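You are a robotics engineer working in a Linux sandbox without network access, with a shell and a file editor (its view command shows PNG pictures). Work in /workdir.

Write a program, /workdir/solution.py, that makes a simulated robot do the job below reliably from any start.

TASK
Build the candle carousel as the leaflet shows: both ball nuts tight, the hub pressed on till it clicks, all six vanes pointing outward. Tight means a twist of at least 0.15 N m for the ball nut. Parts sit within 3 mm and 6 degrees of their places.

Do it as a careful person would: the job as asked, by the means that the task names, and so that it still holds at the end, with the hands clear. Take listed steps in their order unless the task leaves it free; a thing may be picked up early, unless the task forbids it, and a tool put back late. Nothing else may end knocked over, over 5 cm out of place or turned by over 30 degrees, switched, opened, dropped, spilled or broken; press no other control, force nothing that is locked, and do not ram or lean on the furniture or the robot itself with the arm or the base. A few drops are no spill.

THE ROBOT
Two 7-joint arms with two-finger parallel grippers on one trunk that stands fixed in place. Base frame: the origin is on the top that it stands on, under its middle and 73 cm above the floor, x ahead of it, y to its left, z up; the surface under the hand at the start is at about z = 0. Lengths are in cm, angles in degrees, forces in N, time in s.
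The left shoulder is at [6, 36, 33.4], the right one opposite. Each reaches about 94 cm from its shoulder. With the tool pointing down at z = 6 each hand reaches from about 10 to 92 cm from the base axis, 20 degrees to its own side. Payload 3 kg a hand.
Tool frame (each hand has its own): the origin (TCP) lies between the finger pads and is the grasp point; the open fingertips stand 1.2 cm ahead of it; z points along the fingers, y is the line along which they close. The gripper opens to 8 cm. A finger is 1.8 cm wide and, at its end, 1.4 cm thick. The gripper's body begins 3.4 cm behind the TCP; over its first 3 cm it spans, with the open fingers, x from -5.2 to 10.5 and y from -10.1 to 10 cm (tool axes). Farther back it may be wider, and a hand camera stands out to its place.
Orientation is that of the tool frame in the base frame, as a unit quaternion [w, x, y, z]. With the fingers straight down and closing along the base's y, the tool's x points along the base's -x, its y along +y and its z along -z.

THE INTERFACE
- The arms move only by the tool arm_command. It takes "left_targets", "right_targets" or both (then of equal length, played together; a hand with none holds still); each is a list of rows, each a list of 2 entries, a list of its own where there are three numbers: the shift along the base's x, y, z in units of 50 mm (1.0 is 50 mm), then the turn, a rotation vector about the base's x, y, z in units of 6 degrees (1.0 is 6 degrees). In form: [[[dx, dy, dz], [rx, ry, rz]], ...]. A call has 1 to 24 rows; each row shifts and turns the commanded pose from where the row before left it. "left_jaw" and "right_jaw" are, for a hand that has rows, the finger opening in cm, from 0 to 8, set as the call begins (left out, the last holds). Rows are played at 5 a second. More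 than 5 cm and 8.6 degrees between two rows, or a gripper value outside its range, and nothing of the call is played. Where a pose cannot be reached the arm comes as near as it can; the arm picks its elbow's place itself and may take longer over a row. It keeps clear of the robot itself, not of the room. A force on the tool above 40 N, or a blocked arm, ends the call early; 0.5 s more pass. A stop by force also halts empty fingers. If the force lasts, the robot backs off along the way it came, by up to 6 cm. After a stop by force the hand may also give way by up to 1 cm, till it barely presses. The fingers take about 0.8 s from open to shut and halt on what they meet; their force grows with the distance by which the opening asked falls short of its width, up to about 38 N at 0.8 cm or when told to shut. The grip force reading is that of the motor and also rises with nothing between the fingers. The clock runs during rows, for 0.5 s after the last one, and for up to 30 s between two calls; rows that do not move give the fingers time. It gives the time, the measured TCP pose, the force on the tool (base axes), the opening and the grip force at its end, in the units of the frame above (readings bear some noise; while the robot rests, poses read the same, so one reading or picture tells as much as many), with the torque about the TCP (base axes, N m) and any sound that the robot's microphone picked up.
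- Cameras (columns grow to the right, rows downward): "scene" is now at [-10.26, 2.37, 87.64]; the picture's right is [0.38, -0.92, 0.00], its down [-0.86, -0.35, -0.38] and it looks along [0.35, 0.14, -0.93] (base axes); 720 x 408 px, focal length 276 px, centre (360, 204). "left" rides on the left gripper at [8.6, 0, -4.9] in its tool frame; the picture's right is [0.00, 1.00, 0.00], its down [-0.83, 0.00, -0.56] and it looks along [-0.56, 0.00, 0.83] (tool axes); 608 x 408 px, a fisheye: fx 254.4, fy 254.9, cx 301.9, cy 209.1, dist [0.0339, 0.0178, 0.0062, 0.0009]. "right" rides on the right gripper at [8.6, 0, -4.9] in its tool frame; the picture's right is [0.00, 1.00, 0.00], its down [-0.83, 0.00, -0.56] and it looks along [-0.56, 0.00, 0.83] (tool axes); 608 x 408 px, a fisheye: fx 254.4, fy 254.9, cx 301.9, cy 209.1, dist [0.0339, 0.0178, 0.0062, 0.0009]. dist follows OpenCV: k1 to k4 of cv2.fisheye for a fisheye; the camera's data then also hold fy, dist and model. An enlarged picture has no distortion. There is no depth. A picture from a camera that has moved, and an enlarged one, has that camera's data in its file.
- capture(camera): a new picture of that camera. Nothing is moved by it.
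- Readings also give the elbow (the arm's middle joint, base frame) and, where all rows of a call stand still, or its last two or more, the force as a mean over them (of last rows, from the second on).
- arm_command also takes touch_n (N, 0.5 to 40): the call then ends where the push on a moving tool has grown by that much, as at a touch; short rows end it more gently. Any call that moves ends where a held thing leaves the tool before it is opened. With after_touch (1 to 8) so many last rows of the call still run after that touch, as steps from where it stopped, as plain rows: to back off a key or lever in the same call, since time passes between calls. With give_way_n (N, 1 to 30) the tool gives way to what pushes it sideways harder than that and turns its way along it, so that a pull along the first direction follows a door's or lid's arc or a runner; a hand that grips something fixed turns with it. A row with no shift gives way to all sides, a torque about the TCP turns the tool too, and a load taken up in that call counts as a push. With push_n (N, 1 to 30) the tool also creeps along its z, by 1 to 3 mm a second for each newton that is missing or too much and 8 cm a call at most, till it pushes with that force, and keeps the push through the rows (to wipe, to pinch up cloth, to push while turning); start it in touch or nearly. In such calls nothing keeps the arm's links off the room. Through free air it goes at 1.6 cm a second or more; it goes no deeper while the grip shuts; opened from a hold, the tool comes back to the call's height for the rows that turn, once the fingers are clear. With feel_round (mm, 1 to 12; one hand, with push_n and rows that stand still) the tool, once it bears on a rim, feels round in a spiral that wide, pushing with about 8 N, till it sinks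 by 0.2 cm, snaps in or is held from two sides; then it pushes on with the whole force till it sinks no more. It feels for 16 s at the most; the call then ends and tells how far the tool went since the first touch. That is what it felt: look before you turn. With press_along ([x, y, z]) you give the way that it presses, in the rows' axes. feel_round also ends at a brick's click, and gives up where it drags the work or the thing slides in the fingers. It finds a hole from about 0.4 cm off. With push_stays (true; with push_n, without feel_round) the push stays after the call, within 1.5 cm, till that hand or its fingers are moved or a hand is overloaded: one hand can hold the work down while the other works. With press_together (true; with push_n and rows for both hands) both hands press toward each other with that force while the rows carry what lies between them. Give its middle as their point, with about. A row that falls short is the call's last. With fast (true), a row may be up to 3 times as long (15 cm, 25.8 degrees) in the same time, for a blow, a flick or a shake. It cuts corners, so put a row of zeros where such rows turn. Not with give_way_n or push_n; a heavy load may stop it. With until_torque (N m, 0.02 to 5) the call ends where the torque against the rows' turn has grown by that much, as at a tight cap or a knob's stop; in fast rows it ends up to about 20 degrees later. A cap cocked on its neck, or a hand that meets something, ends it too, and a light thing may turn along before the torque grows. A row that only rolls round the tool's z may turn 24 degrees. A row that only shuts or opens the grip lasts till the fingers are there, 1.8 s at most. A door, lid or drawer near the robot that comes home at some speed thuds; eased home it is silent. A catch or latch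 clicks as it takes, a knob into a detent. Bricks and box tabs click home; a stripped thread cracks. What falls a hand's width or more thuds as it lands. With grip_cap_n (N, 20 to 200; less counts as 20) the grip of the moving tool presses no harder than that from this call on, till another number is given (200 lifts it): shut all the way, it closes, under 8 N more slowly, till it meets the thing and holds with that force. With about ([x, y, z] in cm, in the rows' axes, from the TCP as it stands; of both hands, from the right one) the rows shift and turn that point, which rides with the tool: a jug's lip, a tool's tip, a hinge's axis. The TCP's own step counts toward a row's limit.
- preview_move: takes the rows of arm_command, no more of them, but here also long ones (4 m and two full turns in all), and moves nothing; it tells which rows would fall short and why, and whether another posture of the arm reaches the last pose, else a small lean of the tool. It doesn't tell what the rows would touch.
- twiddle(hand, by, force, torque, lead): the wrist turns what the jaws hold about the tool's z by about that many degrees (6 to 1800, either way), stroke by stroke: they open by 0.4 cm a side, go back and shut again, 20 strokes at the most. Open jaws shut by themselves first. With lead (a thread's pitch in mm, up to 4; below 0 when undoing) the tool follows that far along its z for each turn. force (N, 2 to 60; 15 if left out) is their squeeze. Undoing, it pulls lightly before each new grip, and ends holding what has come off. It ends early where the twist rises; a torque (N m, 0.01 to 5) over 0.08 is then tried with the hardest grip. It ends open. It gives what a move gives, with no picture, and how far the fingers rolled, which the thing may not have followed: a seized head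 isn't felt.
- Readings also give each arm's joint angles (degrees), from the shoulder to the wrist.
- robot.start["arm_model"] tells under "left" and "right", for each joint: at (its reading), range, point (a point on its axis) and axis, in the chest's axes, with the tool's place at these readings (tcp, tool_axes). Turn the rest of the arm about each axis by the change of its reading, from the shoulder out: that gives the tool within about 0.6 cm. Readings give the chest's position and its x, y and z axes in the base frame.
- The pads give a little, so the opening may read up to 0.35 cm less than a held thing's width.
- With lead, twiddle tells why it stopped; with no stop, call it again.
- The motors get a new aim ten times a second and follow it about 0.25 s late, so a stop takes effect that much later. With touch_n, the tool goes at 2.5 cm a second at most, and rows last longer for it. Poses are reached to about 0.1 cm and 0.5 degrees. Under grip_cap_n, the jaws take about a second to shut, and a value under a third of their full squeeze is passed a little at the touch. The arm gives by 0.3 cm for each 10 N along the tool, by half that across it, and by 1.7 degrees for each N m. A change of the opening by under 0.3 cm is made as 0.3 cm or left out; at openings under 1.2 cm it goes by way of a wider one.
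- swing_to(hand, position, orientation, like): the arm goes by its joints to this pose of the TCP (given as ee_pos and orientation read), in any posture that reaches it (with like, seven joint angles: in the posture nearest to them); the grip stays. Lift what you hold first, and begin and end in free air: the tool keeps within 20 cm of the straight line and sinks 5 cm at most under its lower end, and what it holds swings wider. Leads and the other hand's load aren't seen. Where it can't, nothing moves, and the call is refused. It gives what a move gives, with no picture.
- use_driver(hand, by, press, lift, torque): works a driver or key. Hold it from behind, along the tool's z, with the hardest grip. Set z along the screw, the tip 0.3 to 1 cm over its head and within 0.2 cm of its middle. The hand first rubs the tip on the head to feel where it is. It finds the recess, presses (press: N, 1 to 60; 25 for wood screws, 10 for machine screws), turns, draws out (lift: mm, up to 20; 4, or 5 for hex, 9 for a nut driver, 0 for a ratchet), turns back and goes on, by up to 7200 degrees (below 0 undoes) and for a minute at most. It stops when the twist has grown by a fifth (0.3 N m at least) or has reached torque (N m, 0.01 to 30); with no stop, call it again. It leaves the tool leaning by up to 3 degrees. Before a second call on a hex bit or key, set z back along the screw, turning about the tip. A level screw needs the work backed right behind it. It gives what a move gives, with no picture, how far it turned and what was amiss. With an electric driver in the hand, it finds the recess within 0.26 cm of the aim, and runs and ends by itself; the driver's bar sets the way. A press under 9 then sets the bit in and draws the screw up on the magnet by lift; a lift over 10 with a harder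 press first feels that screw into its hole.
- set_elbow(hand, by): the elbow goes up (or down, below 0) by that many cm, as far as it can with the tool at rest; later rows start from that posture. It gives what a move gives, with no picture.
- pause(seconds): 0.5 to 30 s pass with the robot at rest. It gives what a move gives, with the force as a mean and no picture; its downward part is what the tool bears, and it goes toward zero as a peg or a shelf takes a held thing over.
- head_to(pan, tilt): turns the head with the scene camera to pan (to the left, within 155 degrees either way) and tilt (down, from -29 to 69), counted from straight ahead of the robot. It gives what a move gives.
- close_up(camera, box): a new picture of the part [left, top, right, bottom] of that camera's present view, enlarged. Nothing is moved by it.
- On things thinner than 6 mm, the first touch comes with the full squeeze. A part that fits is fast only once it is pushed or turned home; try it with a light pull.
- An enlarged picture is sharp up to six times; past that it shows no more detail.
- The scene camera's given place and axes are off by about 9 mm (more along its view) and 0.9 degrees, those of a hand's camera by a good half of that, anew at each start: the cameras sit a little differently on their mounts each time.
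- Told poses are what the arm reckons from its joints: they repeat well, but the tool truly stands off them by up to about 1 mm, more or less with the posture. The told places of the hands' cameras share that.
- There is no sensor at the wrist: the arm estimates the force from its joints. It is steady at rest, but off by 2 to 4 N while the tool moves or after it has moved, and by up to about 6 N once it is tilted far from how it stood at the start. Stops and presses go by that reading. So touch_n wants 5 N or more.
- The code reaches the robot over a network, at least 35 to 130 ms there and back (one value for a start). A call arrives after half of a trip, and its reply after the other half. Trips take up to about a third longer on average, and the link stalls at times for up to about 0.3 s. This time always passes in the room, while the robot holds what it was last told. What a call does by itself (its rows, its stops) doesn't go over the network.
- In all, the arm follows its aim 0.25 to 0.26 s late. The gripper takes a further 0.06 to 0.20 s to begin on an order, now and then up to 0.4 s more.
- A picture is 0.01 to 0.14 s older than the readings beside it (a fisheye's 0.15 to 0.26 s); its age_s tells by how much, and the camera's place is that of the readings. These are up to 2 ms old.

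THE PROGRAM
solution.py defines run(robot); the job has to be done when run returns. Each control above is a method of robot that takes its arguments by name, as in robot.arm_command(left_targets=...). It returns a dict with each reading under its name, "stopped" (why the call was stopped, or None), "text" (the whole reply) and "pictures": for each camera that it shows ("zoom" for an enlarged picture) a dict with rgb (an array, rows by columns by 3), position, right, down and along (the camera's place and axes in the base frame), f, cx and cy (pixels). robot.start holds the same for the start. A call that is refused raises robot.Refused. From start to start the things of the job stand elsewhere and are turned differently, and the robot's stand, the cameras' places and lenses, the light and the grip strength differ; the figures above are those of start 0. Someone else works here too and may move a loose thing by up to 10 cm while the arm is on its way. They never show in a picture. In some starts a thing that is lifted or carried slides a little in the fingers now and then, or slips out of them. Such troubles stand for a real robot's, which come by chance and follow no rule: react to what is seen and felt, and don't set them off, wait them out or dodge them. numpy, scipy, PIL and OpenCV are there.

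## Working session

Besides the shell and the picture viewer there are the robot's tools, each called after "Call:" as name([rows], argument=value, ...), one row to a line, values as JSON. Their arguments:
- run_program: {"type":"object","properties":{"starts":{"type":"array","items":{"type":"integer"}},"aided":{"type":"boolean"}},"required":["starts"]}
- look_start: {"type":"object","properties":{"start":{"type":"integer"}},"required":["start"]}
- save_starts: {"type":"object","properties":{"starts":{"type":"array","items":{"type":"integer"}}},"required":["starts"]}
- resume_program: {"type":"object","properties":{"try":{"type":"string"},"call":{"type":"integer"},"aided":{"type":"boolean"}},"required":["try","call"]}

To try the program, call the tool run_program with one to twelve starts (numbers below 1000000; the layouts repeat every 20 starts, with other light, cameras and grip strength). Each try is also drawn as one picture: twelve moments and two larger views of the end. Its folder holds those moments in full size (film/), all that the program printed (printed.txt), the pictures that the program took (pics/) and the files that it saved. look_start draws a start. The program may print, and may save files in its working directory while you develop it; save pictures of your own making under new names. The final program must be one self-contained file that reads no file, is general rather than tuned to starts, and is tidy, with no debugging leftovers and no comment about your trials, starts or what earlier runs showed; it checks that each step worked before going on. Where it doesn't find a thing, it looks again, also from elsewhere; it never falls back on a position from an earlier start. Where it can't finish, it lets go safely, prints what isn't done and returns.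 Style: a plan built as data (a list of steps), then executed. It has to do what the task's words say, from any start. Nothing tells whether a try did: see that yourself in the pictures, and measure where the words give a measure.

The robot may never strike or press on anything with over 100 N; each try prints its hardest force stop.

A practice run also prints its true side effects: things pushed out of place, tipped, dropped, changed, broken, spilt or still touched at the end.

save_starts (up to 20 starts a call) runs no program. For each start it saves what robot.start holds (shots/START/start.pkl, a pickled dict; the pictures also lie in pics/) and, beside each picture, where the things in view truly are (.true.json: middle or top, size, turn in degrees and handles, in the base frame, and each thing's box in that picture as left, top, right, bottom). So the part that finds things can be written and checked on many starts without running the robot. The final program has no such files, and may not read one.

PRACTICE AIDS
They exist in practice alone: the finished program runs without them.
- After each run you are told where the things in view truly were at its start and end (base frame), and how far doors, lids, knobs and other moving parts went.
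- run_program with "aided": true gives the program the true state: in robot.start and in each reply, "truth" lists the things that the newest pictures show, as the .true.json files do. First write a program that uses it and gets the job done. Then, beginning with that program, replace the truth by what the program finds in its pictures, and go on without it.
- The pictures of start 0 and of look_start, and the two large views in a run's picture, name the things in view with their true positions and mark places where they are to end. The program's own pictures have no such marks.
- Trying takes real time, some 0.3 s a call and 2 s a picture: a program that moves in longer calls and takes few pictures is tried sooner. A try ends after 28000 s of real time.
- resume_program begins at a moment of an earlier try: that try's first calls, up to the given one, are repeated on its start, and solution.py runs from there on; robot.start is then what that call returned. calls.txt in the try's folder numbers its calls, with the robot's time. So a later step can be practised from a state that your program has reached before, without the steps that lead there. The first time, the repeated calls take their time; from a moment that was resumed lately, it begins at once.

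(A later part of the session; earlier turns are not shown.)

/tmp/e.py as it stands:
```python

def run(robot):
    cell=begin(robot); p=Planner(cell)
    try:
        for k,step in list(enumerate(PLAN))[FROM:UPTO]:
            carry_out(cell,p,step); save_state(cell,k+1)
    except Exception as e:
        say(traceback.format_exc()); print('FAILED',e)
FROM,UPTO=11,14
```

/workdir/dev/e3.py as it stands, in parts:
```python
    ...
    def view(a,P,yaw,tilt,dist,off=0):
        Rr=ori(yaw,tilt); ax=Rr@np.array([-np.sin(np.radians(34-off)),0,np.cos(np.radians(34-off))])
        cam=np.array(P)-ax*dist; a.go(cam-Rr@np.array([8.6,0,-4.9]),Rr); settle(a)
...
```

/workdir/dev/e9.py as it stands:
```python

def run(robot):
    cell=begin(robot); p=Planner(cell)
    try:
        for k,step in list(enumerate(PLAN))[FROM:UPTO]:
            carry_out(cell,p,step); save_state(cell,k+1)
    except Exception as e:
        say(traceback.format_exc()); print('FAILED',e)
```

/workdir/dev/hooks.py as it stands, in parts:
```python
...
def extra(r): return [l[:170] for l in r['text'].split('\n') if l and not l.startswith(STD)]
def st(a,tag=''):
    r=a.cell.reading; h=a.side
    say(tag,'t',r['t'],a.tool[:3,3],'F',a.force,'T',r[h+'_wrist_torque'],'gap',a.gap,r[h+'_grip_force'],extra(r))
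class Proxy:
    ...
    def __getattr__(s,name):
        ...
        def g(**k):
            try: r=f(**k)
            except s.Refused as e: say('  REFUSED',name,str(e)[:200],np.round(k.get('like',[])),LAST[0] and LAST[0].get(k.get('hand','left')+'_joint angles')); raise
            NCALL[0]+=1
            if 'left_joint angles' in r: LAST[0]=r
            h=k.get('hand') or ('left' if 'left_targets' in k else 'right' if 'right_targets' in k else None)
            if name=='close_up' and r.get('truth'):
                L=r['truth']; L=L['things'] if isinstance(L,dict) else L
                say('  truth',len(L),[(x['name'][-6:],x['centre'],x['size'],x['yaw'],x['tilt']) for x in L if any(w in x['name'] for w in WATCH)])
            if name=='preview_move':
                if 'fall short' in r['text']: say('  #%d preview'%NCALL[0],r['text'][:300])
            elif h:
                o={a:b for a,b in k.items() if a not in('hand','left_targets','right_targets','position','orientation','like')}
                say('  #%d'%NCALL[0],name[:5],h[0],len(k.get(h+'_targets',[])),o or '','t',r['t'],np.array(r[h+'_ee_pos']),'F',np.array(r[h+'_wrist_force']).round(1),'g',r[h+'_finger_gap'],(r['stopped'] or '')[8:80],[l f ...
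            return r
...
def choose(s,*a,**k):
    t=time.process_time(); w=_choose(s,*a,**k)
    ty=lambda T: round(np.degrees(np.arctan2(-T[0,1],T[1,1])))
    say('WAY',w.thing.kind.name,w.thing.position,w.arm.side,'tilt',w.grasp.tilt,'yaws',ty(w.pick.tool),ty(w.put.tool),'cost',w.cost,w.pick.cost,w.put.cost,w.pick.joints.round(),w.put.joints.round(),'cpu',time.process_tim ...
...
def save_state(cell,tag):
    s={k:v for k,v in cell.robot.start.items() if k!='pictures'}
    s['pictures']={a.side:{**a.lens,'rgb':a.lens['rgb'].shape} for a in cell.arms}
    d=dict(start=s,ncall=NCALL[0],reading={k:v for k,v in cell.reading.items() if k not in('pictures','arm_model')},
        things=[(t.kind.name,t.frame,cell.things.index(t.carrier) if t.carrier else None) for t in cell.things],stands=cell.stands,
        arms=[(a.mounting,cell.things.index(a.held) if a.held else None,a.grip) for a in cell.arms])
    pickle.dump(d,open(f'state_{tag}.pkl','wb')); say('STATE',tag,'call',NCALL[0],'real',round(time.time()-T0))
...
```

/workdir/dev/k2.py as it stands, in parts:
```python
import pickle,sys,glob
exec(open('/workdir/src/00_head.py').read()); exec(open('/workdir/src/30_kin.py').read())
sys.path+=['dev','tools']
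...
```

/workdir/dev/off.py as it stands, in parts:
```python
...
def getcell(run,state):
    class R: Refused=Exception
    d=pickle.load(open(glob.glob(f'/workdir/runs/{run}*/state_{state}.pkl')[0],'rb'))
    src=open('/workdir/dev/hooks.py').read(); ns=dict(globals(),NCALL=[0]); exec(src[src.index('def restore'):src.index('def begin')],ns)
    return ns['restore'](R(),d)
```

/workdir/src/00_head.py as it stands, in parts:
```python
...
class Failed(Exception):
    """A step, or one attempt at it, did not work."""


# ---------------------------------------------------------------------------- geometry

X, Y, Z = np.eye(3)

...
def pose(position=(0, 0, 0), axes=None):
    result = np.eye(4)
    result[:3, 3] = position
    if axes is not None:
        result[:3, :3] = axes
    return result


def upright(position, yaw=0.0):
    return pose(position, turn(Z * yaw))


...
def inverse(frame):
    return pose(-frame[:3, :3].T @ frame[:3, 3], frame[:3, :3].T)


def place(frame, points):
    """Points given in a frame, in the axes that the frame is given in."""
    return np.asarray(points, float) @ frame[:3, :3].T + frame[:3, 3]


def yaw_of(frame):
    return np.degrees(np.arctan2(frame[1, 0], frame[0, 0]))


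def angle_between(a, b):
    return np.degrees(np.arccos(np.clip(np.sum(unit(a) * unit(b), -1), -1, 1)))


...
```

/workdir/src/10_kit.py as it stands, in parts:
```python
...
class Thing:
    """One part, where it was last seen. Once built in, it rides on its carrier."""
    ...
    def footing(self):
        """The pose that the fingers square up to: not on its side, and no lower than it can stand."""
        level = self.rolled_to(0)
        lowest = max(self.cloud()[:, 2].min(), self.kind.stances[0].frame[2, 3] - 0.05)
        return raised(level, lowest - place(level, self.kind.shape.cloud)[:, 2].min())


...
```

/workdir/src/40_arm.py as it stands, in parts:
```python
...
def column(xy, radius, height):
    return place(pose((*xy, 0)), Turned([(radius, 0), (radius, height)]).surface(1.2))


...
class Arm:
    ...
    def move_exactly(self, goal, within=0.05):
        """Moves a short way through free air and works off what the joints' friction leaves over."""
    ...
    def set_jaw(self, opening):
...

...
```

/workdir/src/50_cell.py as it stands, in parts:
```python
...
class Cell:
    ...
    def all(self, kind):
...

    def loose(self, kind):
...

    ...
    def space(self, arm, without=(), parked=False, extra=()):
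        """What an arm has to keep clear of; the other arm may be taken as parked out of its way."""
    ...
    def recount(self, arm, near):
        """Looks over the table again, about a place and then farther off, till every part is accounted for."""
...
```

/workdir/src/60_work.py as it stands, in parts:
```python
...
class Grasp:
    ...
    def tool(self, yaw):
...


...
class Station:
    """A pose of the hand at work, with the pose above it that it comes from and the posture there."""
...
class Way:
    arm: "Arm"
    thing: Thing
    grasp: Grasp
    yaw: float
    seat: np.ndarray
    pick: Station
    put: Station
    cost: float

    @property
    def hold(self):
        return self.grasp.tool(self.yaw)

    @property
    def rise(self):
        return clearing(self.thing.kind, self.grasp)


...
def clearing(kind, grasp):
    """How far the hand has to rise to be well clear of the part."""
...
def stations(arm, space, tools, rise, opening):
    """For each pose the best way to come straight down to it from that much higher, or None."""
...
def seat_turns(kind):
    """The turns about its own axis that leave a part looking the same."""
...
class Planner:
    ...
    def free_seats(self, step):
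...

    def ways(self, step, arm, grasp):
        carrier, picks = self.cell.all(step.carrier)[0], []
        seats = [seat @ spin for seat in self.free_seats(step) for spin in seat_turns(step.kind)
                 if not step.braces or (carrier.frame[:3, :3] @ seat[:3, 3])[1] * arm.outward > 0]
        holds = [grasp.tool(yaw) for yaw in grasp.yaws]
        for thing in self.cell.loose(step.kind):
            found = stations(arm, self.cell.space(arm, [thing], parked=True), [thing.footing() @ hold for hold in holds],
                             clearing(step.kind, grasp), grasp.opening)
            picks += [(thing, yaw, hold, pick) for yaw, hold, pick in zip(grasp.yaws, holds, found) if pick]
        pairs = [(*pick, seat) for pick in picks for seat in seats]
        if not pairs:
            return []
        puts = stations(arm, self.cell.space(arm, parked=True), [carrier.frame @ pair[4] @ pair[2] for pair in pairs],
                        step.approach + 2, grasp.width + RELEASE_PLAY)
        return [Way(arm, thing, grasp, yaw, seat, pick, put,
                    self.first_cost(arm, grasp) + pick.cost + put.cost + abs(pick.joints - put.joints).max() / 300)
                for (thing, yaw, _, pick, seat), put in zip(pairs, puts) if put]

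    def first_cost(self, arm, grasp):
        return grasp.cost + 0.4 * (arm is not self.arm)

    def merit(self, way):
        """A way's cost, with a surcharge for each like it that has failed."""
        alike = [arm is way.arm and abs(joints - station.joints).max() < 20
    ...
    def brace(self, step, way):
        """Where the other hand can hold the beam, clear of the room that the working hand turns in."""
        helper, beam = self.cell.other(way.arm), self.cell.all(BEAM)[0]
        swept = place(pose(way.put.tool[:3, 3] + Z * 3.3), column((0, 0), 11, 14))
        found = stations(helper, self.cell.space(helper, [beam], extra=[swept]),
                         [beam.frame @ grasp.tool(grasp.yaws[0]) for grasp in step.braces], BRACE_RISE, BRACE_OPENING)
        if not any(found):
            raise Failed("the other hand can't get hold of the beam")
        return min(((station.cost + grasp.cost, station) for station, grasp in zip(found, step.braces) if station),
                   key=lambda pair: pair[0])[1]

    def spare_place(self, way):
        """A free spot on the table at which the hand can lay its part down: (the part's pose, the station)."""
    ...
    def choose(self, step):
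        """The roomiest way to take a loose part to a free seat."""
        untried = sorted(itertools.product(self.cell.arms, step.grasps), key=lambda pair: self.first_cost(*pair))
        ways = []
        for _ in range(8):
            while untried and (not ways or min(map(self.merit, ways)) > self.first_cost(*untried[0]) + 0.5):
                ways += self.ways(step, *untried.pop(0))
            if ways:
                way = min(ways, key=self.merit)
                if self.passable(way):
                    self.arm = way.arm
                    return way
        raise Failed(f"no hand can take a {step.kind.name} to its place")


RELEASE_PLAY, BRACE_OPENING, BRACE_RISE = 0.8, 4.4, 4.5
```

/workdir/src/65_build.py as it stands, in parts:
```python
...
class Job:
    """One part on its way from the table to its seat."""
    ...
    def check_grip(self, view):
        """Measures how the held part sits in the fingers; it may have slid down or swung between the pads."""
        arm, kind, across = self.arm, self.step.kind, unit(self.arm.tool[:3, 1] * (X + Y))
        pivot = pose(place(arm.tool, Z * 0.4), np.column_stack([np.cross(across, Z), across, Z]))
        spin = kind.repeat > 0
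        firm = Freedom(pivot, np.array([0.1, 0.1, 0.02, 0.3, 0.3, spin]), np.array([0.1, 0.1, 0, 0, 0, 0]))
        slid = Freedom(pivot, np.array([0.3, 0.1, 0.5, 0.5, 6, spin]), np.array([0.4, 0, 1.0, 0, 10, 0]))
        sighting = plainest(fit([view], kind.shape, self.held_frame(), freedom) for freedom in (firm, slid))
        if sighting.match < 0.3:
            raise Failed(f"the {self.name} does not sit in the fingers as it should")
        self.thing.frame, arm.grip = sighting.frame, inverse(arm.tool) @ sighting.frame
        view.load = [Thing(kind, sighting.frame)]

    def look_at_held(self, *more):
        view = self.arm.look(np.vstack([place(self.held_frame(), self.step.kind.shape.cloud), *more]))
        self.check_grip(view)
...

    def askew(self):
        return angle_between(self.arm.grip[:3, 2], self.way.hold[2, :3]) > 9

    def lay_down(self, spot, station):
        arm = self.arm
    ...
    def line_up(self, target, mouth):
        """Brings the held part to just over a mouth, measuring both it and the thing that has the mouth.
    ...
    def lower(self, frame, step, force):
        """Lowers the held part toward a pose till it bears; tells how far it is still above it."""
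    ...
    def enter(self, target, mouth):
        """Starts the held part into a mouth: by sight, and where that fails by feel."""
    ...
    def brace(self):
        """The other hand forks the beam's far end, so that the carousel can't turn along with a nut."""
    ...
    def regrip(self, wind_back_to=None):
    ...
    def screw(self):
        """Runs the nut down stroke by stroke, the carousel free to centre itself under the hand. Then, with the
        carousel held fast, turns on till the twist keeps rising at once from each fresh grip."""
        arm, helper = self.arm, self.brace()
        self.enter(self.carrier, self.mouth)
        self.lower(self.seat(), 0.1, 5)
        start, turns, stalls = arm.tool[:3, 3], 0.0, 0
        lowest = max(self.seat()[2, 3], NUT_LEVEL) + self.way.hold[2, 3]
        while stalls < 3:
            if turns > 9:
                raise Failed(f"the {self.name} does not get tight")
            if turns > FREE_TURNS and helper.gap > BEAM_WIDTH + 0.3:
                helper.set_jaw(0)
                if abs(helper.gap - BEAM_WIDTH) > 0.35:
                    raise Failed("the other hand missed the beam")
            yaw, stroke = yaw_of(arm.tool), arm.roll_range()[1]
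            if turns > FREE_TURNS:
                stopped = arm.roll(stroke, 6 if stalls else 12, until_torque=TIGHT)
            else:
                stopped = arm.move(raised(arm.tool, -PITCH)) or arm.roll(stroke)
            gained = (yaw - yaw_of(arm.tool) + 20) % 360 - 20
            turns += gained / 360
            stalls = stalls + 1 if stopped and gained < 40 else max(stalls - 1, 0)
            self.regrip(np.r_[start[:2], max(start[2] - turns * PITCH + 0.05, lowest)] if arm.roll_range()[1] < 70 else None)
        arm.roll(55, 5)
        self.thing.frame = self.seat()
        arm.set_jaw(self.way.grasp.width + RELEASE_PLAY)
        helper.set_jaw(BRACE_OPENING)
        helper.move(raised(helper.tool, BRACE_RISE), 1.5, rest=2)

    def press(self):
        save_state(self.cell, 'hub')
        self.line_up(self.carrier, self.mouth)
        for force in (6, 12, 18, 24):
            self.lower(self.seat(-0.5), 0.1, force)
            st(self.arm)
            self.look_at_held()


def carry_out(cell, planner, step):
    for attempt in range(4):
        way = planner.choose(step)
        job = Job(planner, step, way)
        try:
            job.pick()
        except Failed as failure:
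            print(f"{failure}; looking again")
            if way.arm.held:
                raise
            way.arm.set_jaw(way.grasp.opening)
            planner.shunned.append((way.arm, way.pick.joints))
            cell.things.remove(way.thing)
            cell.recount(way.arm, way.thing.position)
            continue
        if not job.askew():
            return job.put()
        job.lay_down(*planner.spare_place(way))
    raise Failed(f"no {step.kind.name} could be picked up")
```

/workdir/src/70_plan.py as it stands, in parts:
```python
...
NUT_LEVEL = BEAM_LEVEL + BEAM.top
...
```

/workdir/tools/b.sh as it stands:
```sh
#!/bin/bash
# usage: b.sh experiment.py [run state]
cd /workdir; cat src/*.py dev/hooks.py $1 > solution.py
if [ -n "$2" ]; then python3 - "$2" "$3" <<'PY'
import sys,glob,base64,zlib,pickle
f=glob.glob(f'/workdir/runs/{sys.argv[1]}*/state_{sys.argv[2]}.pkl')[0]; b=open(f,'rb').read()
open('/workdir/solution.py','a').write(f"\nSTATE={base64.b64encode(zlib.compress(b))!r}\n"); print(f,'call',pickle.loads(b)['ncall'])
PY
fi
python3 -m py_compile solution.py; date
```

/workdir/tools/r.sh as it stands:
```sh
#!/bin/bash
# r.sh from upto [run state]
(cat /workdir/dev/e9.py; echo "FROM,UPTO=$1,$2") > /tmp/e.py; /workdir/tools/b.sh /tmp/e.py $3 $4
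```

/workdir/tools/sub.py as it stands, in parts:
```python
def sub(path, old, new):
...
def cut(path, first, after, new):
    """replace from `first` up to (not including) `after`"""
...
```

```bash
cd /workdir; cat src/10_kit.py
```

```text
# ---------------------------------------------------------------------------- solids

def spaced(a, b, spacing):
    """Points along the line from a to b."""
    a, b = np.asarray(a, float), np.asarray(b, float)
    count = max(1, int(np.ceil(norm(b - a) / spacing)))
    return a + (np.arange(count)[:, None] + 0.5) / count * (b - a)


def edge_rows(points, tangents, one_face, other_face, sharp):
    """Edge points, one to a row, each with its direction, its two faces' normals and its sharpness."""
    columns = np.broadcast_arrays(points, tangents, one_face, other_face)
    flag = np.full(columns[0].shape[:-1] + (1,), float(sharp))
    return np.concatenate([*columns, flag], -1).reshape(-1, 13)


def around(radius, spacing):
    count = int(np.clip(2 * np.pi * radius / spacing, 16, 160))
    return heading(np.arange(count) * 360.0 / count)


class Turned:
    """A solid turned about an upright axis; the profile lists (radius, height) from the bottom up."""

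    def __init__(self, profile, at=(0, 0)):
        self.profile = np.array([(0, profile[0][1]), *profile, (0, profile[-1][1])], float)
        self.frame = pose((*at, 0))
        radius = self.profile[:, 0].max()
        self.bounds = np.array([(-radius, -radius, profile[0][1]), (radius, radius, profile[-1][1])])

    def holds(self, points):
        radii, heights = self.profile[1:-1].T
        radius = np.interp(points[..., 2], heights + 1e-6 * np.arange(len(heights)), radii, left=0, right=0)
        return norm(points[..., :2]) < radius

    def surface(self, spacing):
        rings = np.vstack([self.profile] + [spaced(a, b, spacing) for a, b in zip(self.profile, self.profile[1:])
                                            if norm(b - a) > spacing])
        counts = np.maximum(1, np.ceil(2 * np.pi * rings[:, 0] / spacing).astype(int) + 2 * (rings[:, 0] > 0))
        return np.vstack([heading(np.arange(n) * 360.0 / n) * r + z * Z for (r, z), n in zip(rings, counts)])

    def edges(self, spacing):
        along = unit(np.diff(self.profile, axis=0))
        rows = []

        def normal(k, outward):
            return outward * along[k, 1] - Z * along[k, 0]

        for k, (radius, height) in enumerate(self.profile[1:-1]):
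            out = around(radius, spacing)
            if along[k, 0] * along[k + 1, 1] > along[k, 1] * along[k + 1, 0]:
                rows.append(edge_rows(out * radius + Z * height, np.cross(Z, out), normal(k, out),
                                      normal(k + 1, out), along[k] @ along[k + 1] < 0.3))
        yaws = np.arange(0, 360, 6.0)
        for k in np.flatnonzero(along[:, 1] > 0.1):
            line = spaced(self.profile[k], self.profile[k + 1], spacing)[:, None]
            out = heading(yaws)
            rows.append(edge_rows(out * line[..., :1] + Z * line[..., 1:], out * along[k, 0] + Z * along[k, 1],
                                  normal(k, heading(yaws - 3)), normal(k, heading(yaws + 3)), False))
        return np.vstack(rows)


class Prism:
    """A convex outline, given anticlockwise, drawn out between two heights of its own frame."""

    def __init__(self, outline, low, high, frame=np.eye(4)):
        self.corners = np.array([(x, y, 0) for x, y in outline], float)
        self.sides = np.roll(self.corners, -1, 0) - self.corners
        self.normals = unit(np.cross(self.sides, Z))
        self.low, self.high, self.frame = low, high, frame
        self.bounds = np.array([self.corners.min(0) + Z * low, self.corners.max(0) + Z * high])

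    def holds(self, points):
        within = (points @ self.normals.T < np.sum(self.corners * self.normals, 1)).all(-1)
        return within & (points[..., 2] > self.low) & (points[..., 2] < self.high)

    def surface(self, spacing):
        rim = np.vstack([self.corners] + [spaced(a, a + s, spacing) for a, s in zip(self.corners, self.sides)])
        steps = [np.linspace(a, b, int((b - a) / spacing) + 2) for a, b in self.bounds.T]
        grid = np.array(list(itertools.product(steps[0], steps[1], [(self.low + self.high) / 2])))
        face = grid[self.holds(grid)] * (X + Y)
        return np.vstack([rim + Z * z for z in steps[2]] + [face + Z * self.high])

    def edges(self, spacing):
        rows = []
        for corner, side, normal, before in zip(self.corners, self.sides, self.normals, np.roll(self.normals, 1, 0)):
            line = spaced(corner, corner + side, max(spacing, norm(side) / 24))
            rows.append(edge_rows(line + Z * self.high, unit(side), normal, Z, True))
            rows.append(edge_rows(line + Z * self.low, unit(side), normal, -Z, True))
            rows.append(edge_rows(spaced(corner + Z * self.low, corner + Z * self.high, spacing), Z,
                                  before, normal, before @ normal < 0.3))
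        return np.vstack(rows)


def block(xs, ys, zs, frame=np.eye(4)):
    return Prism([(xs[0], ys[0]), (xs[1], ys[0]), (xs[1], ys[1]), (xs[0], ys[1])], *zs, frame)


def bore(x, y, z, radius):
    """The mouth of a round hole in a top face."""
    return Turned([(radius, z - 1), (radius, z)], (x, y))


def placed_edges(frame, rows):
    rows = np.column_stack([(rows[:, :12].reshape(-1, 3) @ frame[:3, :3].T).reshape(-1, 12), rows[:, 12]])
    rows[:, :3] += frame[:3, 3]
    return rows


class Shape:
    """Some solids with holes in their top faces."""

    def __init__(self, solids, holes=(), grain=0.15, spacing=0.5):
        self.solids, self.holes = solids, holes
        self.cloud = np.vstack([place(s.frame, s.surface(spacing)) for s in solids])
        rows = [placed_edges(s.frame, s.edges(grain)) for s in solids]
        for hole in holes:
            mouth = placed_edges(hole.frame, hole.edges(grain * 0.6))
            mouth = mouth[mouth[:, 11] > 0.99]
            mouth[:, 6:9] = Z
            rows.append(mouth)
        self.edges = np.vstack(rows)
        self.bounds = self.cloud.min(0) - 0.2, self.cloud.max(0) + 0.2

    def holds(self, points):
        held = ((points > self.bounds[0]) & (points < self.bounds[1])).all(-1)
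        if held.any():
            held[held] = np.any([s.holds(place(inverse(s.frame), points[held])) for s in self.solids], 0)
        return held


class Assembly:
    """Several things as one shape, in the frame of the first."""

    def __init__(self, things):
        self.parts = [(thing.kind.shape, inverse(things[0].frame) @ thing.frame) for thing in things]
        self.edges = np.vstack([placed_edges(frame, shape.edges) for shape, frame in self.parts])

    def holds(self, points):
        return np.any([shape.holds(place(inverse(frame), points)) for shape, frame in self.parts], 0)


def boxes_of(solids, frame=np.eye(4)):
    """Each solid's bounding box as (its middle's pose, half its size)."""
    return [(frame @ s.frame @ pose(s.bounds.mean(0)), np.diff(s.bounds, axis=0)[0] / 2) for s in solids]


def hand_shape(gap):
    """The gripper in its tool frame, as (fingers, all behind them)."""
    fingers = []
    for side in (1, -1):
        def across(a, b):
            return sorted((side * (gap / 2 + a), side * (gap / 2 + b)))
        fingers += [Prism([(-0.6, -0.9), (0.9, -0.9), (1.2, -0.55), (1.2, 0.55), (0.9, 0.9), (-0.6, 0.9)],
                          *across(0, 1.4), pose(axes=np.column_stack([Z, X, Y]))),
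                    block((-1, 1), across(0.9, 2.1), (-1.9, -0.6)),
                    block((-1.05, 1.05), across(1.1, 2.7), (-3.3, -1.9))]
    return fingers, HAND_BODY


HAND_BODY = [
    block((-2.1, 2.1), (-10.2, 10.2), (-7, -3.35)),
    block((-2.7, 2.7), (-10.2, 10.2), (-12, -7)),
    block((-5.2, -2), (-1.6, 1.6), (-8.5, -4.4)),
    block((-1.2, 1.2), (-1.3, 1.3), (-2.9, 0.0), pose((8.1, 0, -5.2), turn(Y * -34))),
    block((0, 6.5), (-0.6, 0.6), (-0.6, 0.6), pose((2.3, 0, -9.4), turn(Y * -22))),
    block((-4.2, 4.2), (-4.2, 4.2), (-17, -10.4)),
    block((0, 9), (-2.6, 2.6), (-15, -10.3), upright((0, 0, 0), -135)),
]
HAND_CLOUD = np.vstack([place(solid.frame, solid.surface(1.5)) for solid in HAND_BODY + hand_shape(4.0)[0]])


# ---------------------------------------------------------------------------- the kit

@dataclass(eq=False)
class Kind:
    """A sort of part. Its frame has z up when built in, with the origin at its lowest point."""
    name: str
    count: int
    colour: str
    shape: Shape
    repeat: float
    stances: list
    top: float = field(init=False)

    def __post_init__(self):
        self.top = self.shape.cloud[:, 2].max()


@dataclass(eq=False)
class Stance:
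    """A way of resting: the part's pose over the table, the heights at which to look for it,
    the ways it may face, how far its height and lean may differ, and how it may lean on its side."""
    frame: np.ndarray
    faces: tuple
    yaws: tuple = (0,)
    lift: float = 0.1
    lean: tuple = (0.2, 0.2)
    rolls: tuple = (0,)


@dataclass(eq=False)
class Thing:
    """One part, where it was last seen. Once built in, it rides on its carrier."""
    kind: Kind
    frame: np.ndarray
    carrier: "Thing" = None

    @property
    def position(self):
        return self.frame[:3, 3]

    def cloud(self):
        return place(self.frame, self.kind.shape.cloud)

    def rolled_to(self, roll):
        """Its pose when turned about its middle till its y axis rises by that angle."""
        middle = pose(np.mean(self.kind.shape.bounds, 0))
        roll -= np.degrees(np.arcsin(self.frame[2, 1]))
        return self.frame @ middle @ pose(axes=turn(X * roll)) @ inverse(middle)

    def footing(self):
        """The pose that the fingers square up to: not on its side, and no lower than it can stand."""
        level = self.rolled_to(0)
        lowest = max(self.cloud()[:, 2].min(), self.kind.stances[0].frame[2, 3] - 0.05)
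        return raised(level, lowest - place(level, self.kind.shape.cloud)[:, 2].min())


def standing(height, *faces, **more):
    return Stance(pose(Z * height), faces, **more)


FOOT_TOP, ROD_OFFSET, ROD_TOP = 2.0, 7.8, 14.7
CUPS = [(x, y) for x in (-4.35, 4.35) for y in (-6.21, 6.21)]
DISC_TOP, SPINDLE_TOP, TREE_OFFSET, TREE_PEG = 3.15, 17.9, 2.87, 1.0
HUB_TOP, SLOT_OFFSET, VANE_TAB = 1.8, 1.62, 1.5
ROD = [(0.3, FOOT_TOP), (0.3, ROD_TOP - 0.18), (0.2, ROD_TOP)]
BLADE = [(2.5, -0.8), (7.7, -1.75), (8.25, -1.65), (8.55, -1.15), (8.55, 1.15), (8.25, 1.65), (7.7, 1.75), (2.5, 0.8)]

FOOT = Kind("foot", 1, "brown", Shape(
    [Turned([(10.3, 0), (10.3, FOOT_TOP)]), Turned(ROD, (-ROD_OFFSET, 0)), Turned(ROD, (ROD_OFFSET, 0))],
    [bore(0, 0, FOOT_TOP, 0.31)] + [bore(x, y, FOOT_TOP, 1.96) for x, y in CUPS], grain=0.35, spacing=0.6),
    180, [standing(0, FOOT_TOP)])
TEALIGHT = Kind("tealight", 4, "white", Shape([Turned([(1.895, 0), (1.895, 1.8)])]), 0, [standing(0, 1.8)])
TURNTABLE = Kind("turntable", 1, "white", Shape(
    [Turned([(4.52, DISC_TOP - 1.2), (4.52, DISC_TOP)]),
     Turned([(0.75, DISC_TOP), (0.75, 10.4), (0.42, 10.9), (0.3, 10.9), (0.3, SPINDLE_TOP - 0.2), (0.17, SPINDLE_TOP)]),
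     Turned([(0.15, 0), (0.28, 0.2), (0.28, DISC_TOP - 1.2)])],
    [bore(x, 0, DISC_TOP, 0.52) for x in (-TREE_OFFSET, TREE_OFFSET)], grain=0.25),
    180, [standing(0.35, 0.35 + DISC_TOP)])
TREE = Kind("tree", 2, "green", Shape(
    [Turned([(0.48, 0), (0.48, TREE_PEG), (1.25, TREE_PEG), (1.25, 2.1), (0.88, 3.0), (1.1, 3.0), (0.58, 4.5),
             (0.8, 4.5), (0.1, 6.15)])]),
    0, [standing(0.4, 3.4)])
PILLAR = Kind("pillar", 2, "pale", Shape(
    [Turned([(1.29, 0), (1.29, 0.8), (1.0, 1.2), (1.2, 1.8), (1.0, 2.4), (1.1, 3.5), (1.1, 7.0), (1.0, 8.1),
             (1.2, 8.7), (1.0, 9.3), (1.29, 9.7), (1.29, 10.5)])], [bore(0, 0, 10.5, 0.39)]),
    0, [standing(0, 1, 4, 7, 10.4)])
BEAM = Kind("beam", 1, "brown", Shape(
    [block((-9.27, 9.27), (-1.37, 1.37), (0, 1))], [bore(x, 0, 1, 0.37) for x in (-ROD_OFFSET, 0, ROD_OFFSET)]),
    180, [standing(0, 1.5, yaws=range(0, 180, 6), lift=0.8, lean=(4, 4), rolls=(0, -14, 14, -28, 28))])
NUT = Kind("ball nut", 2, "red", Shape(
    [Turned([(1.0, 0), (1.0, 0.3), (1.2, 0.55), (1.2, 1.55), (1.0, 1.95), (0.5, 2.2)])], grain=0.12),
    0, [standing(0, 1.6)])
HUB = Kind("hub", 1, "red", Shape(
    [Turned([(2.6, 0), (2.6, HUB_TOP)]), Turned([(0.7, HUB_TOP), (0.72, 3.55), (0.3, 4.2)])],
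    [block((SLOT_OFFSET - 0.62, SLOT_OFFSET + 0.62), (-0.26, 0.26), (HUB_TOP - 1, HUB_TOP), upright((0, 0, 0), yaw))
     for yaw in range(0, 360, 60)]),
    60, [standing(0, HUB_TOP)])
VANE = Kind("vane", 6, "pale", Shape(
    [block((-0.8, 3.9), (-0.4, 0.4), (VANE_TAB, VANE_TAB + 1.2)),
     Prism(BLADE, -0.1, 0.1, pose(Z * (VANE_TAB + 0.6), turn(X * 30))),
     block((-0.58, 0.58), (-0.23, 0.23), (0, VANE_TAB))], spacing=0.35),
    360, [standing(0.4, 2.8, yaws=range(0, 360, 6))])

LEAFLET = Kind("leaflet", 1, "paper", Shape(
    [Prism([(0, 0), (19, 0), (14.3, 26.4)], -21, 21, pose(axes=turn(X * 90)))], grain=0.8, spacing=1.0),
    360, [standing(0, 0.5, yaws=range(-30, 31, 3))])
LEAFLET_FACE = (pose((7.15, 0, 13.2), turn(Y * 28.5)), np.array([0.2, 21, 15]))
```

```bash
cd /workdir; python3 tools/ov.py 032 3 420 '[1,2,5]'; cat src/20_vision.py
```

```text
# ---------------------------------------------------------------------------- pictures

def camera_axes(picture):
    return Rotation.from_matrix(np.column_stack([picture["right"], picture["down"], picture["along"]])).as_matrix()


class View:
    """A picture with its camera. The camera's pose is the told one, put right by its mounting error."""

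    def __init__(self, picture, told, mounting, blinds=()):
        self.told, self.camera = told, told @ mounting
        self.focal = np.array([picture["f"], picture.get("fy", picture["f"])])
        self.dist = picture.get("dist")
        self.centre = np.array([picture["cx"], picture["cy"]]) - 0.5
        self.rgb = picture["rgb"]
        self.size = np.array(self.rgb.shape[1::-1])
        self.blinds, self.load = blinds, []
        self.cache = {}

    @property
    def eye(self):
        return self.camera[:3, 3]

    def project(self, points):
        local = (points - self.eye) @ self.camera[:3, :3]
        if self.dist is None:
            return local[..., :2] / np.maximum(local[..., 2:], 1e-3) * self.focal + self.centre
        off_axis = norm(local[..., :2]) + 1e-9
        angle = np.arctan2(off_axis, local[..., 2])
        bent = angle * np.polyval([*self.dist[::-1], 1], angle ** 2)
        return local[..., :2] * (bent / off_axis)[..., None] * self.focal + self.centre

    def shows(self, points, border=3):
        """Which points lie in the picture and are not behind the hand."""
        pixels = self.project(points)
        seen = ((pixels > border) & (pixels < self.size - 1 - border)).all(-1)
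        if self.dist is not None:
            seen &= norm(pixels - self.centre) < 0.46 * self.size[0]
        for middle, half in self.blinds:
            start = place(inverse(middle), self.eye)
            way = place(inverse(middle), points) - start + 1e-9
            near, far = (-half - 0.1 - start) / way, (half + 0.1 - start) / way
            enter, leave = np.minimum(near, far).max(-1), np.maximum(near, far).min(-1)
            seen &= ~((enter < leave) & (enter < 1) & (leave > 0))
        return seen

    def pixels_per_cm(self, point):
        toward = unit(point - self.eye)
        sideways = unit(np.cross(toward, self.camera[:3, 1]))
        return norm(self.project(point + 0.1 * sideways) - self.project(point)) * 10

    def sample(self, image, pixels):
        flat = pixels.reshape(-1, 2).astype(np.float32)
        padded = np.zeros((-(-len(flat) // 1000) * 1000, 2), np.float32)
        padded[:len(flat)] = flat
        values = cv2.remap(image, padded.reshape(-1, 1000, 2), None, cv2.INTER_LINEAR,
                           borderMode=cv2.BORDER_REPLICATE)
        return values.reshape(-1, *image.shape[2:])[:len(flat)].reshape(*pixels.shape[:-1], *image.shape[2:])

    def tones(self, blur):
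        """Brightness and two colour differences, weighted so that colour edges stand out from shadows."""
        if blur not in self.cache:
            mix = np.array([[0.33, 0.34, 0.33], [1.2, -1.2, 0], [0.6, 0.6, -1.2]], np.float32)
            self.cache[blur] = cv2.GaussianBlur(self.rgb.astype(np.float32) @ mix.T, (0, 0), blur)
        return self.cache[blur]


def outline(view, shape, frame, others=()):
    """The edges of a shape that show in the view, as points and directions in the shape's frame."""
    rows = shape.edges
    toward = place(inverse(frame), view.eye) - rows[:, :3]
    one, other = (np.sum(rows[:, k:k + 3] * toward, 1) > 0 for k in (6, 9))
    chosen = (one != other) | (one & (rows[:, 12] > 0))
    points, tangents, toward = rows[chosen, :3], rows[chosen, 3:6], toward[chosen]
    world = place(frame, points)
    steps = np.minimum(np.r_[0.2:3:0.2, 3:28:0.5], norm(toward)[:, None])
    rays = points[:, None] + unit(toward)[:, None] * steps[..., None]
    hidden = shape.holds(rays).any(1) | (world[:, 2] < -0.5) | ~view.shows(world)
    for thing in [*others, *view.load]:
        hidden |= thing.kind.shape.holds(place(inverse(thing.frame) @ frame, rays)).any(1)
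    return points[~hidden], tangents[~hidden]


def edge_normals(view, points, tangents):
    pixels = view.project(points)
    along = unit(view.project(points + 0.01 * tangents) - pixels)
    return pixels, along, along[..., ::-1] * (1, -1)


def contrast(step, level):
    """How clearly a step between two tones is an edge, from 0 to 1."""
    strength = norm(step) / (1.5 + 0.03 * level)
    return strength ** 2 / (strength ** 2 + 1.5)


def nearest_edges(view, points, tangents, reach):
    """Where the picture has an edge across each point, within reach pixels; its normal and weight."""
    pixels, along, normals = edge_normals(view, points, tangents)
    steps = np.arange(-reach - 1, reach + 1.01, 0.5)
    strip = pixels[:, None] + steps[:, None] * normals[:, None]
    tones = np.mean([view.sample(view.tones(0.8), strip + k * along[:, None]) for k in (-1.5, 0, 1.5)], 0)
    change, steps = tones[:, 2:] - tones[:, :-2], steps[1:-1]
    slope = norm(change)
    peaks = (slope[:, 1:-1] >= slope[:, 2:]) & (slope[:, 1:-1] >= slope[:, :-2])
    merit = peaks * slope[:, 1:-1] * np.exp(-(steps[1:-1] / reach) ** 2)
    rows, best = np.arange(len(points)), merit.argmax(1) + 1
    before, at, after = (slope[rows, best + k] for k in (-1, 0, 1))
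    offset = steps[best] + np.clip(0.25 * (before - after) / np.minimum(before - 2 * at + after, -1e-6), -0.5, 0.5)
    weights = contrast(change[rows, best], tones[rows, best + 1, 0]) * (merit.max(1) > 0)
    return pixels + offset[:, None] * normals, normals, weights


def edge_score(view, points, tangents, blur):
    """How well the picture's edges follow each of many sets of points, from 0 to 1."""
    pixels, along, normals = edge_normals(view, points, tangents)
    tones = view.tones(blur)
    a, b, c, d = (view.sample(tones, pixels + blur * way) for way in (normals, -normals, along, -along))
    across, lengthwise = norm(a - b) ** 2, norm(c - d) ** 2
    return (contrast((a - b) / 2, a[..., 0]) * np.maximum(across - lengthwise, 0) / (across + lengthwise + 1e-6)).mean(-1)


@dataclass
class Freedom:
    """How a pose may differ from the one expected: shifts and turns about a pivot, with their likely sizes."""
    pivot: np.ndarray
    spread: np.ndarray
    search: np.ndarray

    def apply(self, change, frame):
        return self.pivot @ pose(change[:3], turn(change[3:])) @ inverse(self.pivot) @ frame


def resting(frame, search, swing=0.0, lift=0.1, lean=0.2):
    """The freedom of a thing that stands about there. The lean may be given about its x and y apart."""
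    return Freedom(upright(frame[:3, 3], yaw_of(frame)), np.r_[search, search, lift, lean * np.ones(2), swing],
                   np.array([search, search, lift * (lift > 0.3), 0, 0, swing]))


@dataclass
class Sighting:
    frame: np.ndarray
    match: float


def coarse_search(view, shape, frame, freedom, others):
    """The change of pose, out of a grid within the freedom's search range, that best meets the edges."""
    points, tangents = outline(view, shape, frame, others)
    if len(points) < 12:
        return np.zeros(6)
    every = -(-len(points) // 140)
    local = inverse(freedom.pivot) @ frame
    points, tangents = place(local, points[::every]), tangents[::every] @ local[:3, :3].T
    scale = view.pixels_per_cm(place(freedom.pivot, points.mean(0)))
    lever = np.r_[1, 1, 1, [np.radians(norm(np.cross(axis, points)).mean()) for axis in (X, Y, Z)]]
    spans = freedom.search * lever * scale
    step = 1.5
    while np.prod(2 * np.ceil(spans / step) + 1) > 2500:
        step *= 1.15
    centres = [np.zeros(6)]
    while True:
        ticks = [np.arange(-n, n + 1) * step / scale / arm for n, arm in zip(np.ceil(spans / step), lever)]
        changes = np.vstack([centre + np.array(list(itertools.product(*ticks))) for centre in centres])
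        axes = freedom.pivot[:3, :3] @ turn(changes[:, 3:])
        moved = points @ axes.transpose(0, 2, 1) + place(freedom.pivot, changes[:, :3])[:, None]
        scores = edge_score(view, moved, tangents @ axes.transpose(0, 2, 1), round(max(1.0, 0.6 * step) * 2) / 2)
        scores -= 0.02 * np.sum((changes / np.maximum(freedom.search, 1e-6)) ** 2, 1)
        if step <= 1.5:
            return changes[scores.argmax()]
        centres = changes[np.argsort(-scores)[:6]]
        spans, step = np.minimum(spans, step / 2), step / 2


def fit(views, shape, frame, freedom, others=()):
    """The pose near the expected one in which the shape's edges meet those of the pictures."""
    values = np.r_[coarse_search(views[0], shape, frame, freedom, others), 0.0]
    match = 0.0
    for reach in (5, 4, 3, 2.5, 2):
        now, found = freedom.apply(values[:6], frame), []
        for view in views:
            points, tangents = outline(view, shape, now, others)
            if len(points) >= 12:
                found.append((view, points, *nearest_edges(view, place(now, points), tangents @ now[:3, :3].T, reach)))
        if not found:
            return Sighting(frame, 0.0)
        middle = found[0][1].mean(0)

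        def misses(trial):
            """The last value lets the thing look a little larger or smaller than it is known to be."""
            moved = freedom.apply(trial[:6], frame)
            return np.concatenate([
                np.sum((view.project(place(moved, points + (points - middle) * trial[6] / 100)) - pixels) * normals, 1)
                for view, points, pixels, normals, _ in found])

        weights = np.concatenate([item[-1] for item in found])
        values = settle(misses, values, weights, np.r_[freedom.spread, SIZE_DOUBT], reach / 4)
        match = np.mean(weights * (abs(misses(values)) < 1.2))
    return Sighting(freedom.apply(values[:6], frame), match)


SIZE_DOUBT = 0.3


def plainest(sightings):
    """The first of the sightings that is about as good as the best."""
    sightings = list(sightings)
    return next(one for one in sightings if one.match > max(other.match for other in sightings) - 0.06)


def settle(misses, values, weights, spread, tolerance):
    """Robust least squares for values that are expected near zero; those with no spread stay zero."""
    values, free = values.copy(), np.flatnonzero(spread)
    miss = misses(values)
    slopes = np.column_stack([(misses(values + 1e-3 * np.eye(len(values))[k]) - miss) / 1e-3 for k in free])
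    step = np.zeros(len(free))
    for _ in range(6):
        trust = weights / (1 + ((miss + slopes @ step) / tolerance) ** 2) * 25 / len(miss) / 0.4 ** 2
        stiffness = slopes.T @ (slopes * trust[:, None]) + np.diag(spread[free] ** -2.0)
        step = -np.linalg.solve(stiffness, slopes.T @ (trust * miss) + values[free] / spread[free] ** 2)
    values[free] += step
    return values
```

View /tmp/a.png

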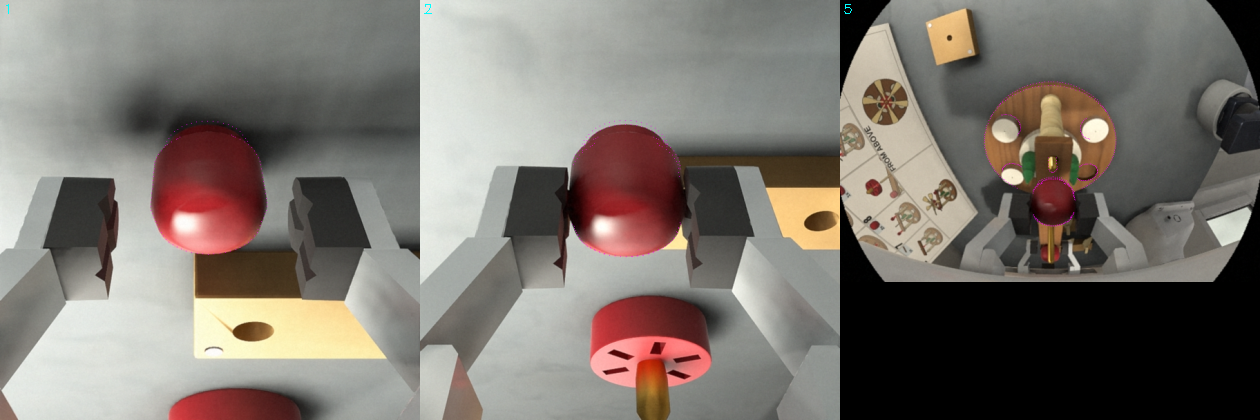

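```bash
cd /workdir; nproc; cat > /tmp/p.py <<'EOF'
import sys; sys.path.insert(0,'/workdir/tools')
from sub import sub, cut
W='/workdir/src/60_work.py'; B='/workdir/src/65_build.py'
sub(W,'''    grasp: Grasp
    yaw: float
    seat: np.ndarray
    pick: Station
    put: Station
    cost: float

    @property
    def hold(self):
        return self.grasp.tool(self.yaw)

''','''    grasp: Grasp
    hold: np.ndarray
    seat: np.ndarray
    pick: Station
    put: Station
    cost: float

''')
cut(W,'    def ways(self, step, arm, grasp):','    def first_cost(self','''    def ways(self, step, arm, grasp):
        picks, holds = [], [grasp.tool(yaw) for yaw in grasp.yaws]
        for thing in self.cell.loose(step.kind):
            found = stations(arm, self.cell.space(arm, [thing], parked=True), [thing.footing() @ hold for hold in holds],
                             clearing(step.kind, grasp), grasp.opening)
            picks += [(thing, hold, pick) for hold, pick in zip(holds, found) if pick]
        return self.ways_from(step, arm, grasp, picks)

    def ways_from(self, step, arm, grasp, picks):
        """The ways to a free seat from each of some picks, given as (the part, the hold on it, the station)."""
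        carrier = self.cell.all(step.carrier)[0]
        seats = [seat @ spin for seat in self.free_seats(step) for spin in seat_turns(step.kind)
                 if not step.braces or (carrier.frame[:3, :3] @ seat[:3, 3])[1] * arm.outward > 0]
        pairs = [(*pick, seat) for pick in picks for seat in seats]
        if not pairs:
            return []
        puts = stations(arm, self.cell.space(arm, parked=True), [carrier.frame @ seat @ hold for _, hold, _, seat in pairs],
                        step.approach + 2, grasp.width + RELEASE_PLAY)
        return [Way(arm, thing, grasp, hold, seat, pick, put,
                    self.first_cost(arm, grasp) + pick.cost + put.cost + abs(pick.joints - put.joints).max() / 300)
                for (thing, hold, pick, seat), put in zip(pairs, puts) if put]

''')
sub(W,'''        raise Failed(f"no hand can take a {step.kind.name} to its place")
''','''        raise Failed(f"no hand can take a {step.kind.name} to its place")

    def choose_anew(self, step, way):
        """A way on from here for a part as it now sits in the fingers, or None."""
        arm = way.arm
        ways = self.ways_from(step, arm, way.grasp, [(way.thing, inverse(arm.grip), Station(arm.tool, arm.tool, arm.joints, 0))])
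        return next(filter(self.passable, sorted(ways, key=self.merit)[:5]), None)
''')
sub(B,'''        view.load = [Thing(kind, sighting.frame)]
''','''        view.load = [Thing(kind, sighting.frame)]
        if angle_between(arm.grip[:3, 2], self.way.hold[2, :3]) > 7 and not self.threaded:
            raise Slid(f"the {self.name} has slid in the fingers")
''')
sub(B,'np.array([0.3, 0.1, 0.5, 0.5, 6, spin]), np.array([0.4, 0, 1.0, 0, 10, 0]))','np.array([0.3, 0.1, 0.5, 0.5, 10, spin]), np.array([0.4, 0, 1.0, 0, 24, 0]))')
sub(B,'''    def askew(self):
        return angle_between(self.arm.grip[:3, 2], self.way.hold[2, :3]) > 9

''','')
sub(B,'''        arm, helper = self.arm, self.brace()
        self.enter(self.carrier, self.mouth)
        self.lower(self.seat(), 0.1, 5)
        start, turns, stalls = arm.tool[:3, 3], 0.0, 0
        lowest = max(self.seat()[2, 3], NUT_LEVEL) + self.way.hold[2, 3]
''','''        arm, hold = self.arm, self.way.grasp.tool(0)
        self.enter(self.carrier, self.mouth)
        self.lower(self.seat(), 0.1, 5)
        if angle_between(arm.tool[:3, 2], -Z) > 1.5:
            arm.set_jaw(self.way.grasp.opening)
            arm.move_exactly(upright(self.thing.position, yaw_of(arm.tool @ inverse(hold))) @ hold)
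            self.regrip()
        helper = self.brace()
        start, turns, stalls = arm.tool[:3, 3], 0.0, 0
        lowest = max(self.seat()[2, 3], NUT_LEVEL) + hold[2, 3]
''')
sub(W,'swept = place(pose(way.put.tool[:3, 3] + Z * 3.3), column((0, 0), 11, 14))','swept = place(pose(way.arm.tool[:3, 3] + Z * 2.8), column((0, 0), 11, 14))')
cut(B,'    def press(self):','def carry_out','''    def press(self):
        self.line_up(self.carrier, self.mouth)
        save_state(self.cell, 'hub')
        for force in (6, 12, 18, 24, 30):
            self.lower(self.seat(-0.5), 0.1, force)
            st(self.arm)
            self.look_at_held()


''')
s=open(B).read()
s=s[:s.index('def carry_out')]+'''def carry_out(cell, planner, step):
    way = None
    for attempt in range(6):
        way = way or planner.choose(step)
        job = Job(planner, step, way)
        try:
            if not way.arm.held:
                job.pick()
            return job.put()
        except Slid as slide:
            print(slide)
            way = planner.choose_anew(step, way)
            if not way:
                job.lay_down(*planner.spare_place(job.way))
        except Failed as failure:
            print(f"{failure}; looking again")
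            if way.arm.held:
                raise
            way.arm.set_jaw(way.grasp.opening)
            planner.shunned.append((way.arm, way.pick.joints))
            cell.things.remove(way.thing)
            cell.recount(way.arm, way.thing.position)
            way = None
    raise Failed(f"no {step.kind.name} could be picked up")
'''
open(B,'w').write(s)
sub('/workdir/src/00_head.py','''did not work."""
''','''did not work."""


class Slid(Failed):
    """The held part no longer sits in the fingers as planned."""
''')
sub('/workdir/dev/hooks.py',"[l for l in extra(r) if 'ound' in l or 'lick' in l or name in('twiddle',)] or '')","[l for l in extra(r) if 'ound' in l or 'lick' in l or 'short' in l or 'thud' in l or name in('twiddle',)] or '')")
EOF
python3 /tmp/p.py; cat tools/sub.py; tools/r.sh 11 13 029 11
```

```text
2
def sub(path, old, new):
    path='/workdir/'+path
    s=open(path).read()
    assert s.count(old)==1, (path, s.count(old), old)
    open(path,'w').write(s.replace(old,new))
def cut(path, first, after, new):
    """replace from `first` up to (not including) `after`"""
    path='/workdir/'+path
    s=open(path).read(); a=s.index(first); b=s.index(after,a) if after else len(s)
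    open(path,'w').write(s[:a]+new+s[b:])
/workdir/runs/029_start3/state_11.pkl call 486
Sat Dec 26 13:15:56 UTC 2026Traceback (most recent call last):
  File "/tmp/p.py", line 4, in <module>
    sub(W,'''    grasp: Grasp
    ~~~^^^^^^^^^^^^^^^^^^^^^^
        yaw: float
        ^^^^^^^^^^
    ...<15 lines>...
    
    
    ''')
    ^^^^
  File "/workdir/tools/sub.py", line 3, in sub
    s=open(path).read()
      ~~~~^^^^^^
FileNotFoundError: [Errno 2] No such file or directory: '/workdir//workdir/src/60_work.py'
```

```bash
cd /workdir; sed -i "s#path='/workdir/'+path#path=path if path.startswith('/') else '/workdir/'+path#" tools/sub.py; sed -i "s#            print(slide)#            print(slide)\n            way.arm.rise_to(way.arm.tool[2, 3] + 2)#" /tmp/p.py; python3 /tmp/p.py; tools/r.sh 11 13 029 11
```

```text
/workdir/runs/029_start3/state_11.pkl call 486
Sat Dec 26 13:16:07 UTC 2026
```

Call:
resume_program(try="029_start3", call=486)

```text
start 3: the program ran to its end; ended at 824 s after 61 calls; force stops 0; side effects: carousel nut is still touched; picture: runs/033_start3/film.png
truly, at the start (base frame, cm): carousel foot middle [31.6, 5.5, 7.4], turned -97.0 degrees; tall tealight middle [21.9, -10.1, 1.0], turned -84.0 degrees; tall tealight middle [15.1, -13.7, 1.0], turned -111.0 degrees; tall tealight middle [17.4, -22.4, 1.0], turned -119.0 degrees; tall tealight middle [22.1, -30.4, 1.0], turned -79.0 degrees; turntable with spindle middle [42.5, -13.0, 9.3], turned -90.0 degrees; turned tree middle [39.0, -22.7, 3.5], turned -90.0 degrees; turned pillar middle [33.6, -10.8, 5.3], turned -100.0 degrees; turned tree middle [39.0, -28.3, 3.5], turned -90.0 degrees; turned pillar middle [28.9, -15.9, 5.3], turned -77.0 degrees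; cross beam middle [42.0, 30.3, 0.5], turned -82.0 degrees; wooden vane middle [24.5, 39.9, 1.9], turned -90.0 degrees; wooden vane middle [29.7, 39.9, 1.9], turned -90.0 degrees; wooden vane middle [34.9, 39.9, 1.9], turned -90.0 degrees; wooden vane middle [24.5, 25.9, 1.9], turned -90.0 degrees; wooden vane middle [29.7, 25.9, 1.9], turned -90.0 degrees
truly, at the end (base frame, cm): carousel foot middle [32.1, 3.3, 8.3], turned -95.0 degrees; tall tealight middle [38.7, 6.7, 2.7], turned -73.0 degrees; tall tealight middle [25.5, -1.0, 3.6], turned -139.0 degrees; tall tealight middle [22.1, -30.4, 1.0], turned -79.0 degrees; turntable with spindle middle [32.2, 3.5, 10.5], turned -98.0 degrees; turned tree middle [29.2, 3.5, 6.7], turned 127.0 degrees; turned pillar middle [31.5, -4.5, 9.0], turned -105.0 degrees; turned tree middle [35.0, 2.7, 6.7], turned -38.0 degrees; turned pillar middle [32.8, 11.1, 7.4], turned -95.0 degrees; cross beam middle [32.2, 3.8, 13.9], turned 85.0 degrees; wooden vane middle [24.5, 39.9, 1.9], turned -90.0 degrees; wooden vane middle [29.7, 39.9, 1.9], turned -90.0 degrees; wooden vane middle [34.9, 39.9, 1.9], turned -90.0 degrees; wooden vane middle [24.5, 25.9, 1.9], turned -90.0 degrees; wooden vane middle [29.7, 25.9, 1.9], turned -90.0 degrees; wooden vane middle [34.9, 25.9, 1.9], turned -90.0 degrees
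the ball nut has slid in the fingers
the ball nut has slid in the fingers
the foot is not where it was; looking again
FAILED the foot is not where it was
```

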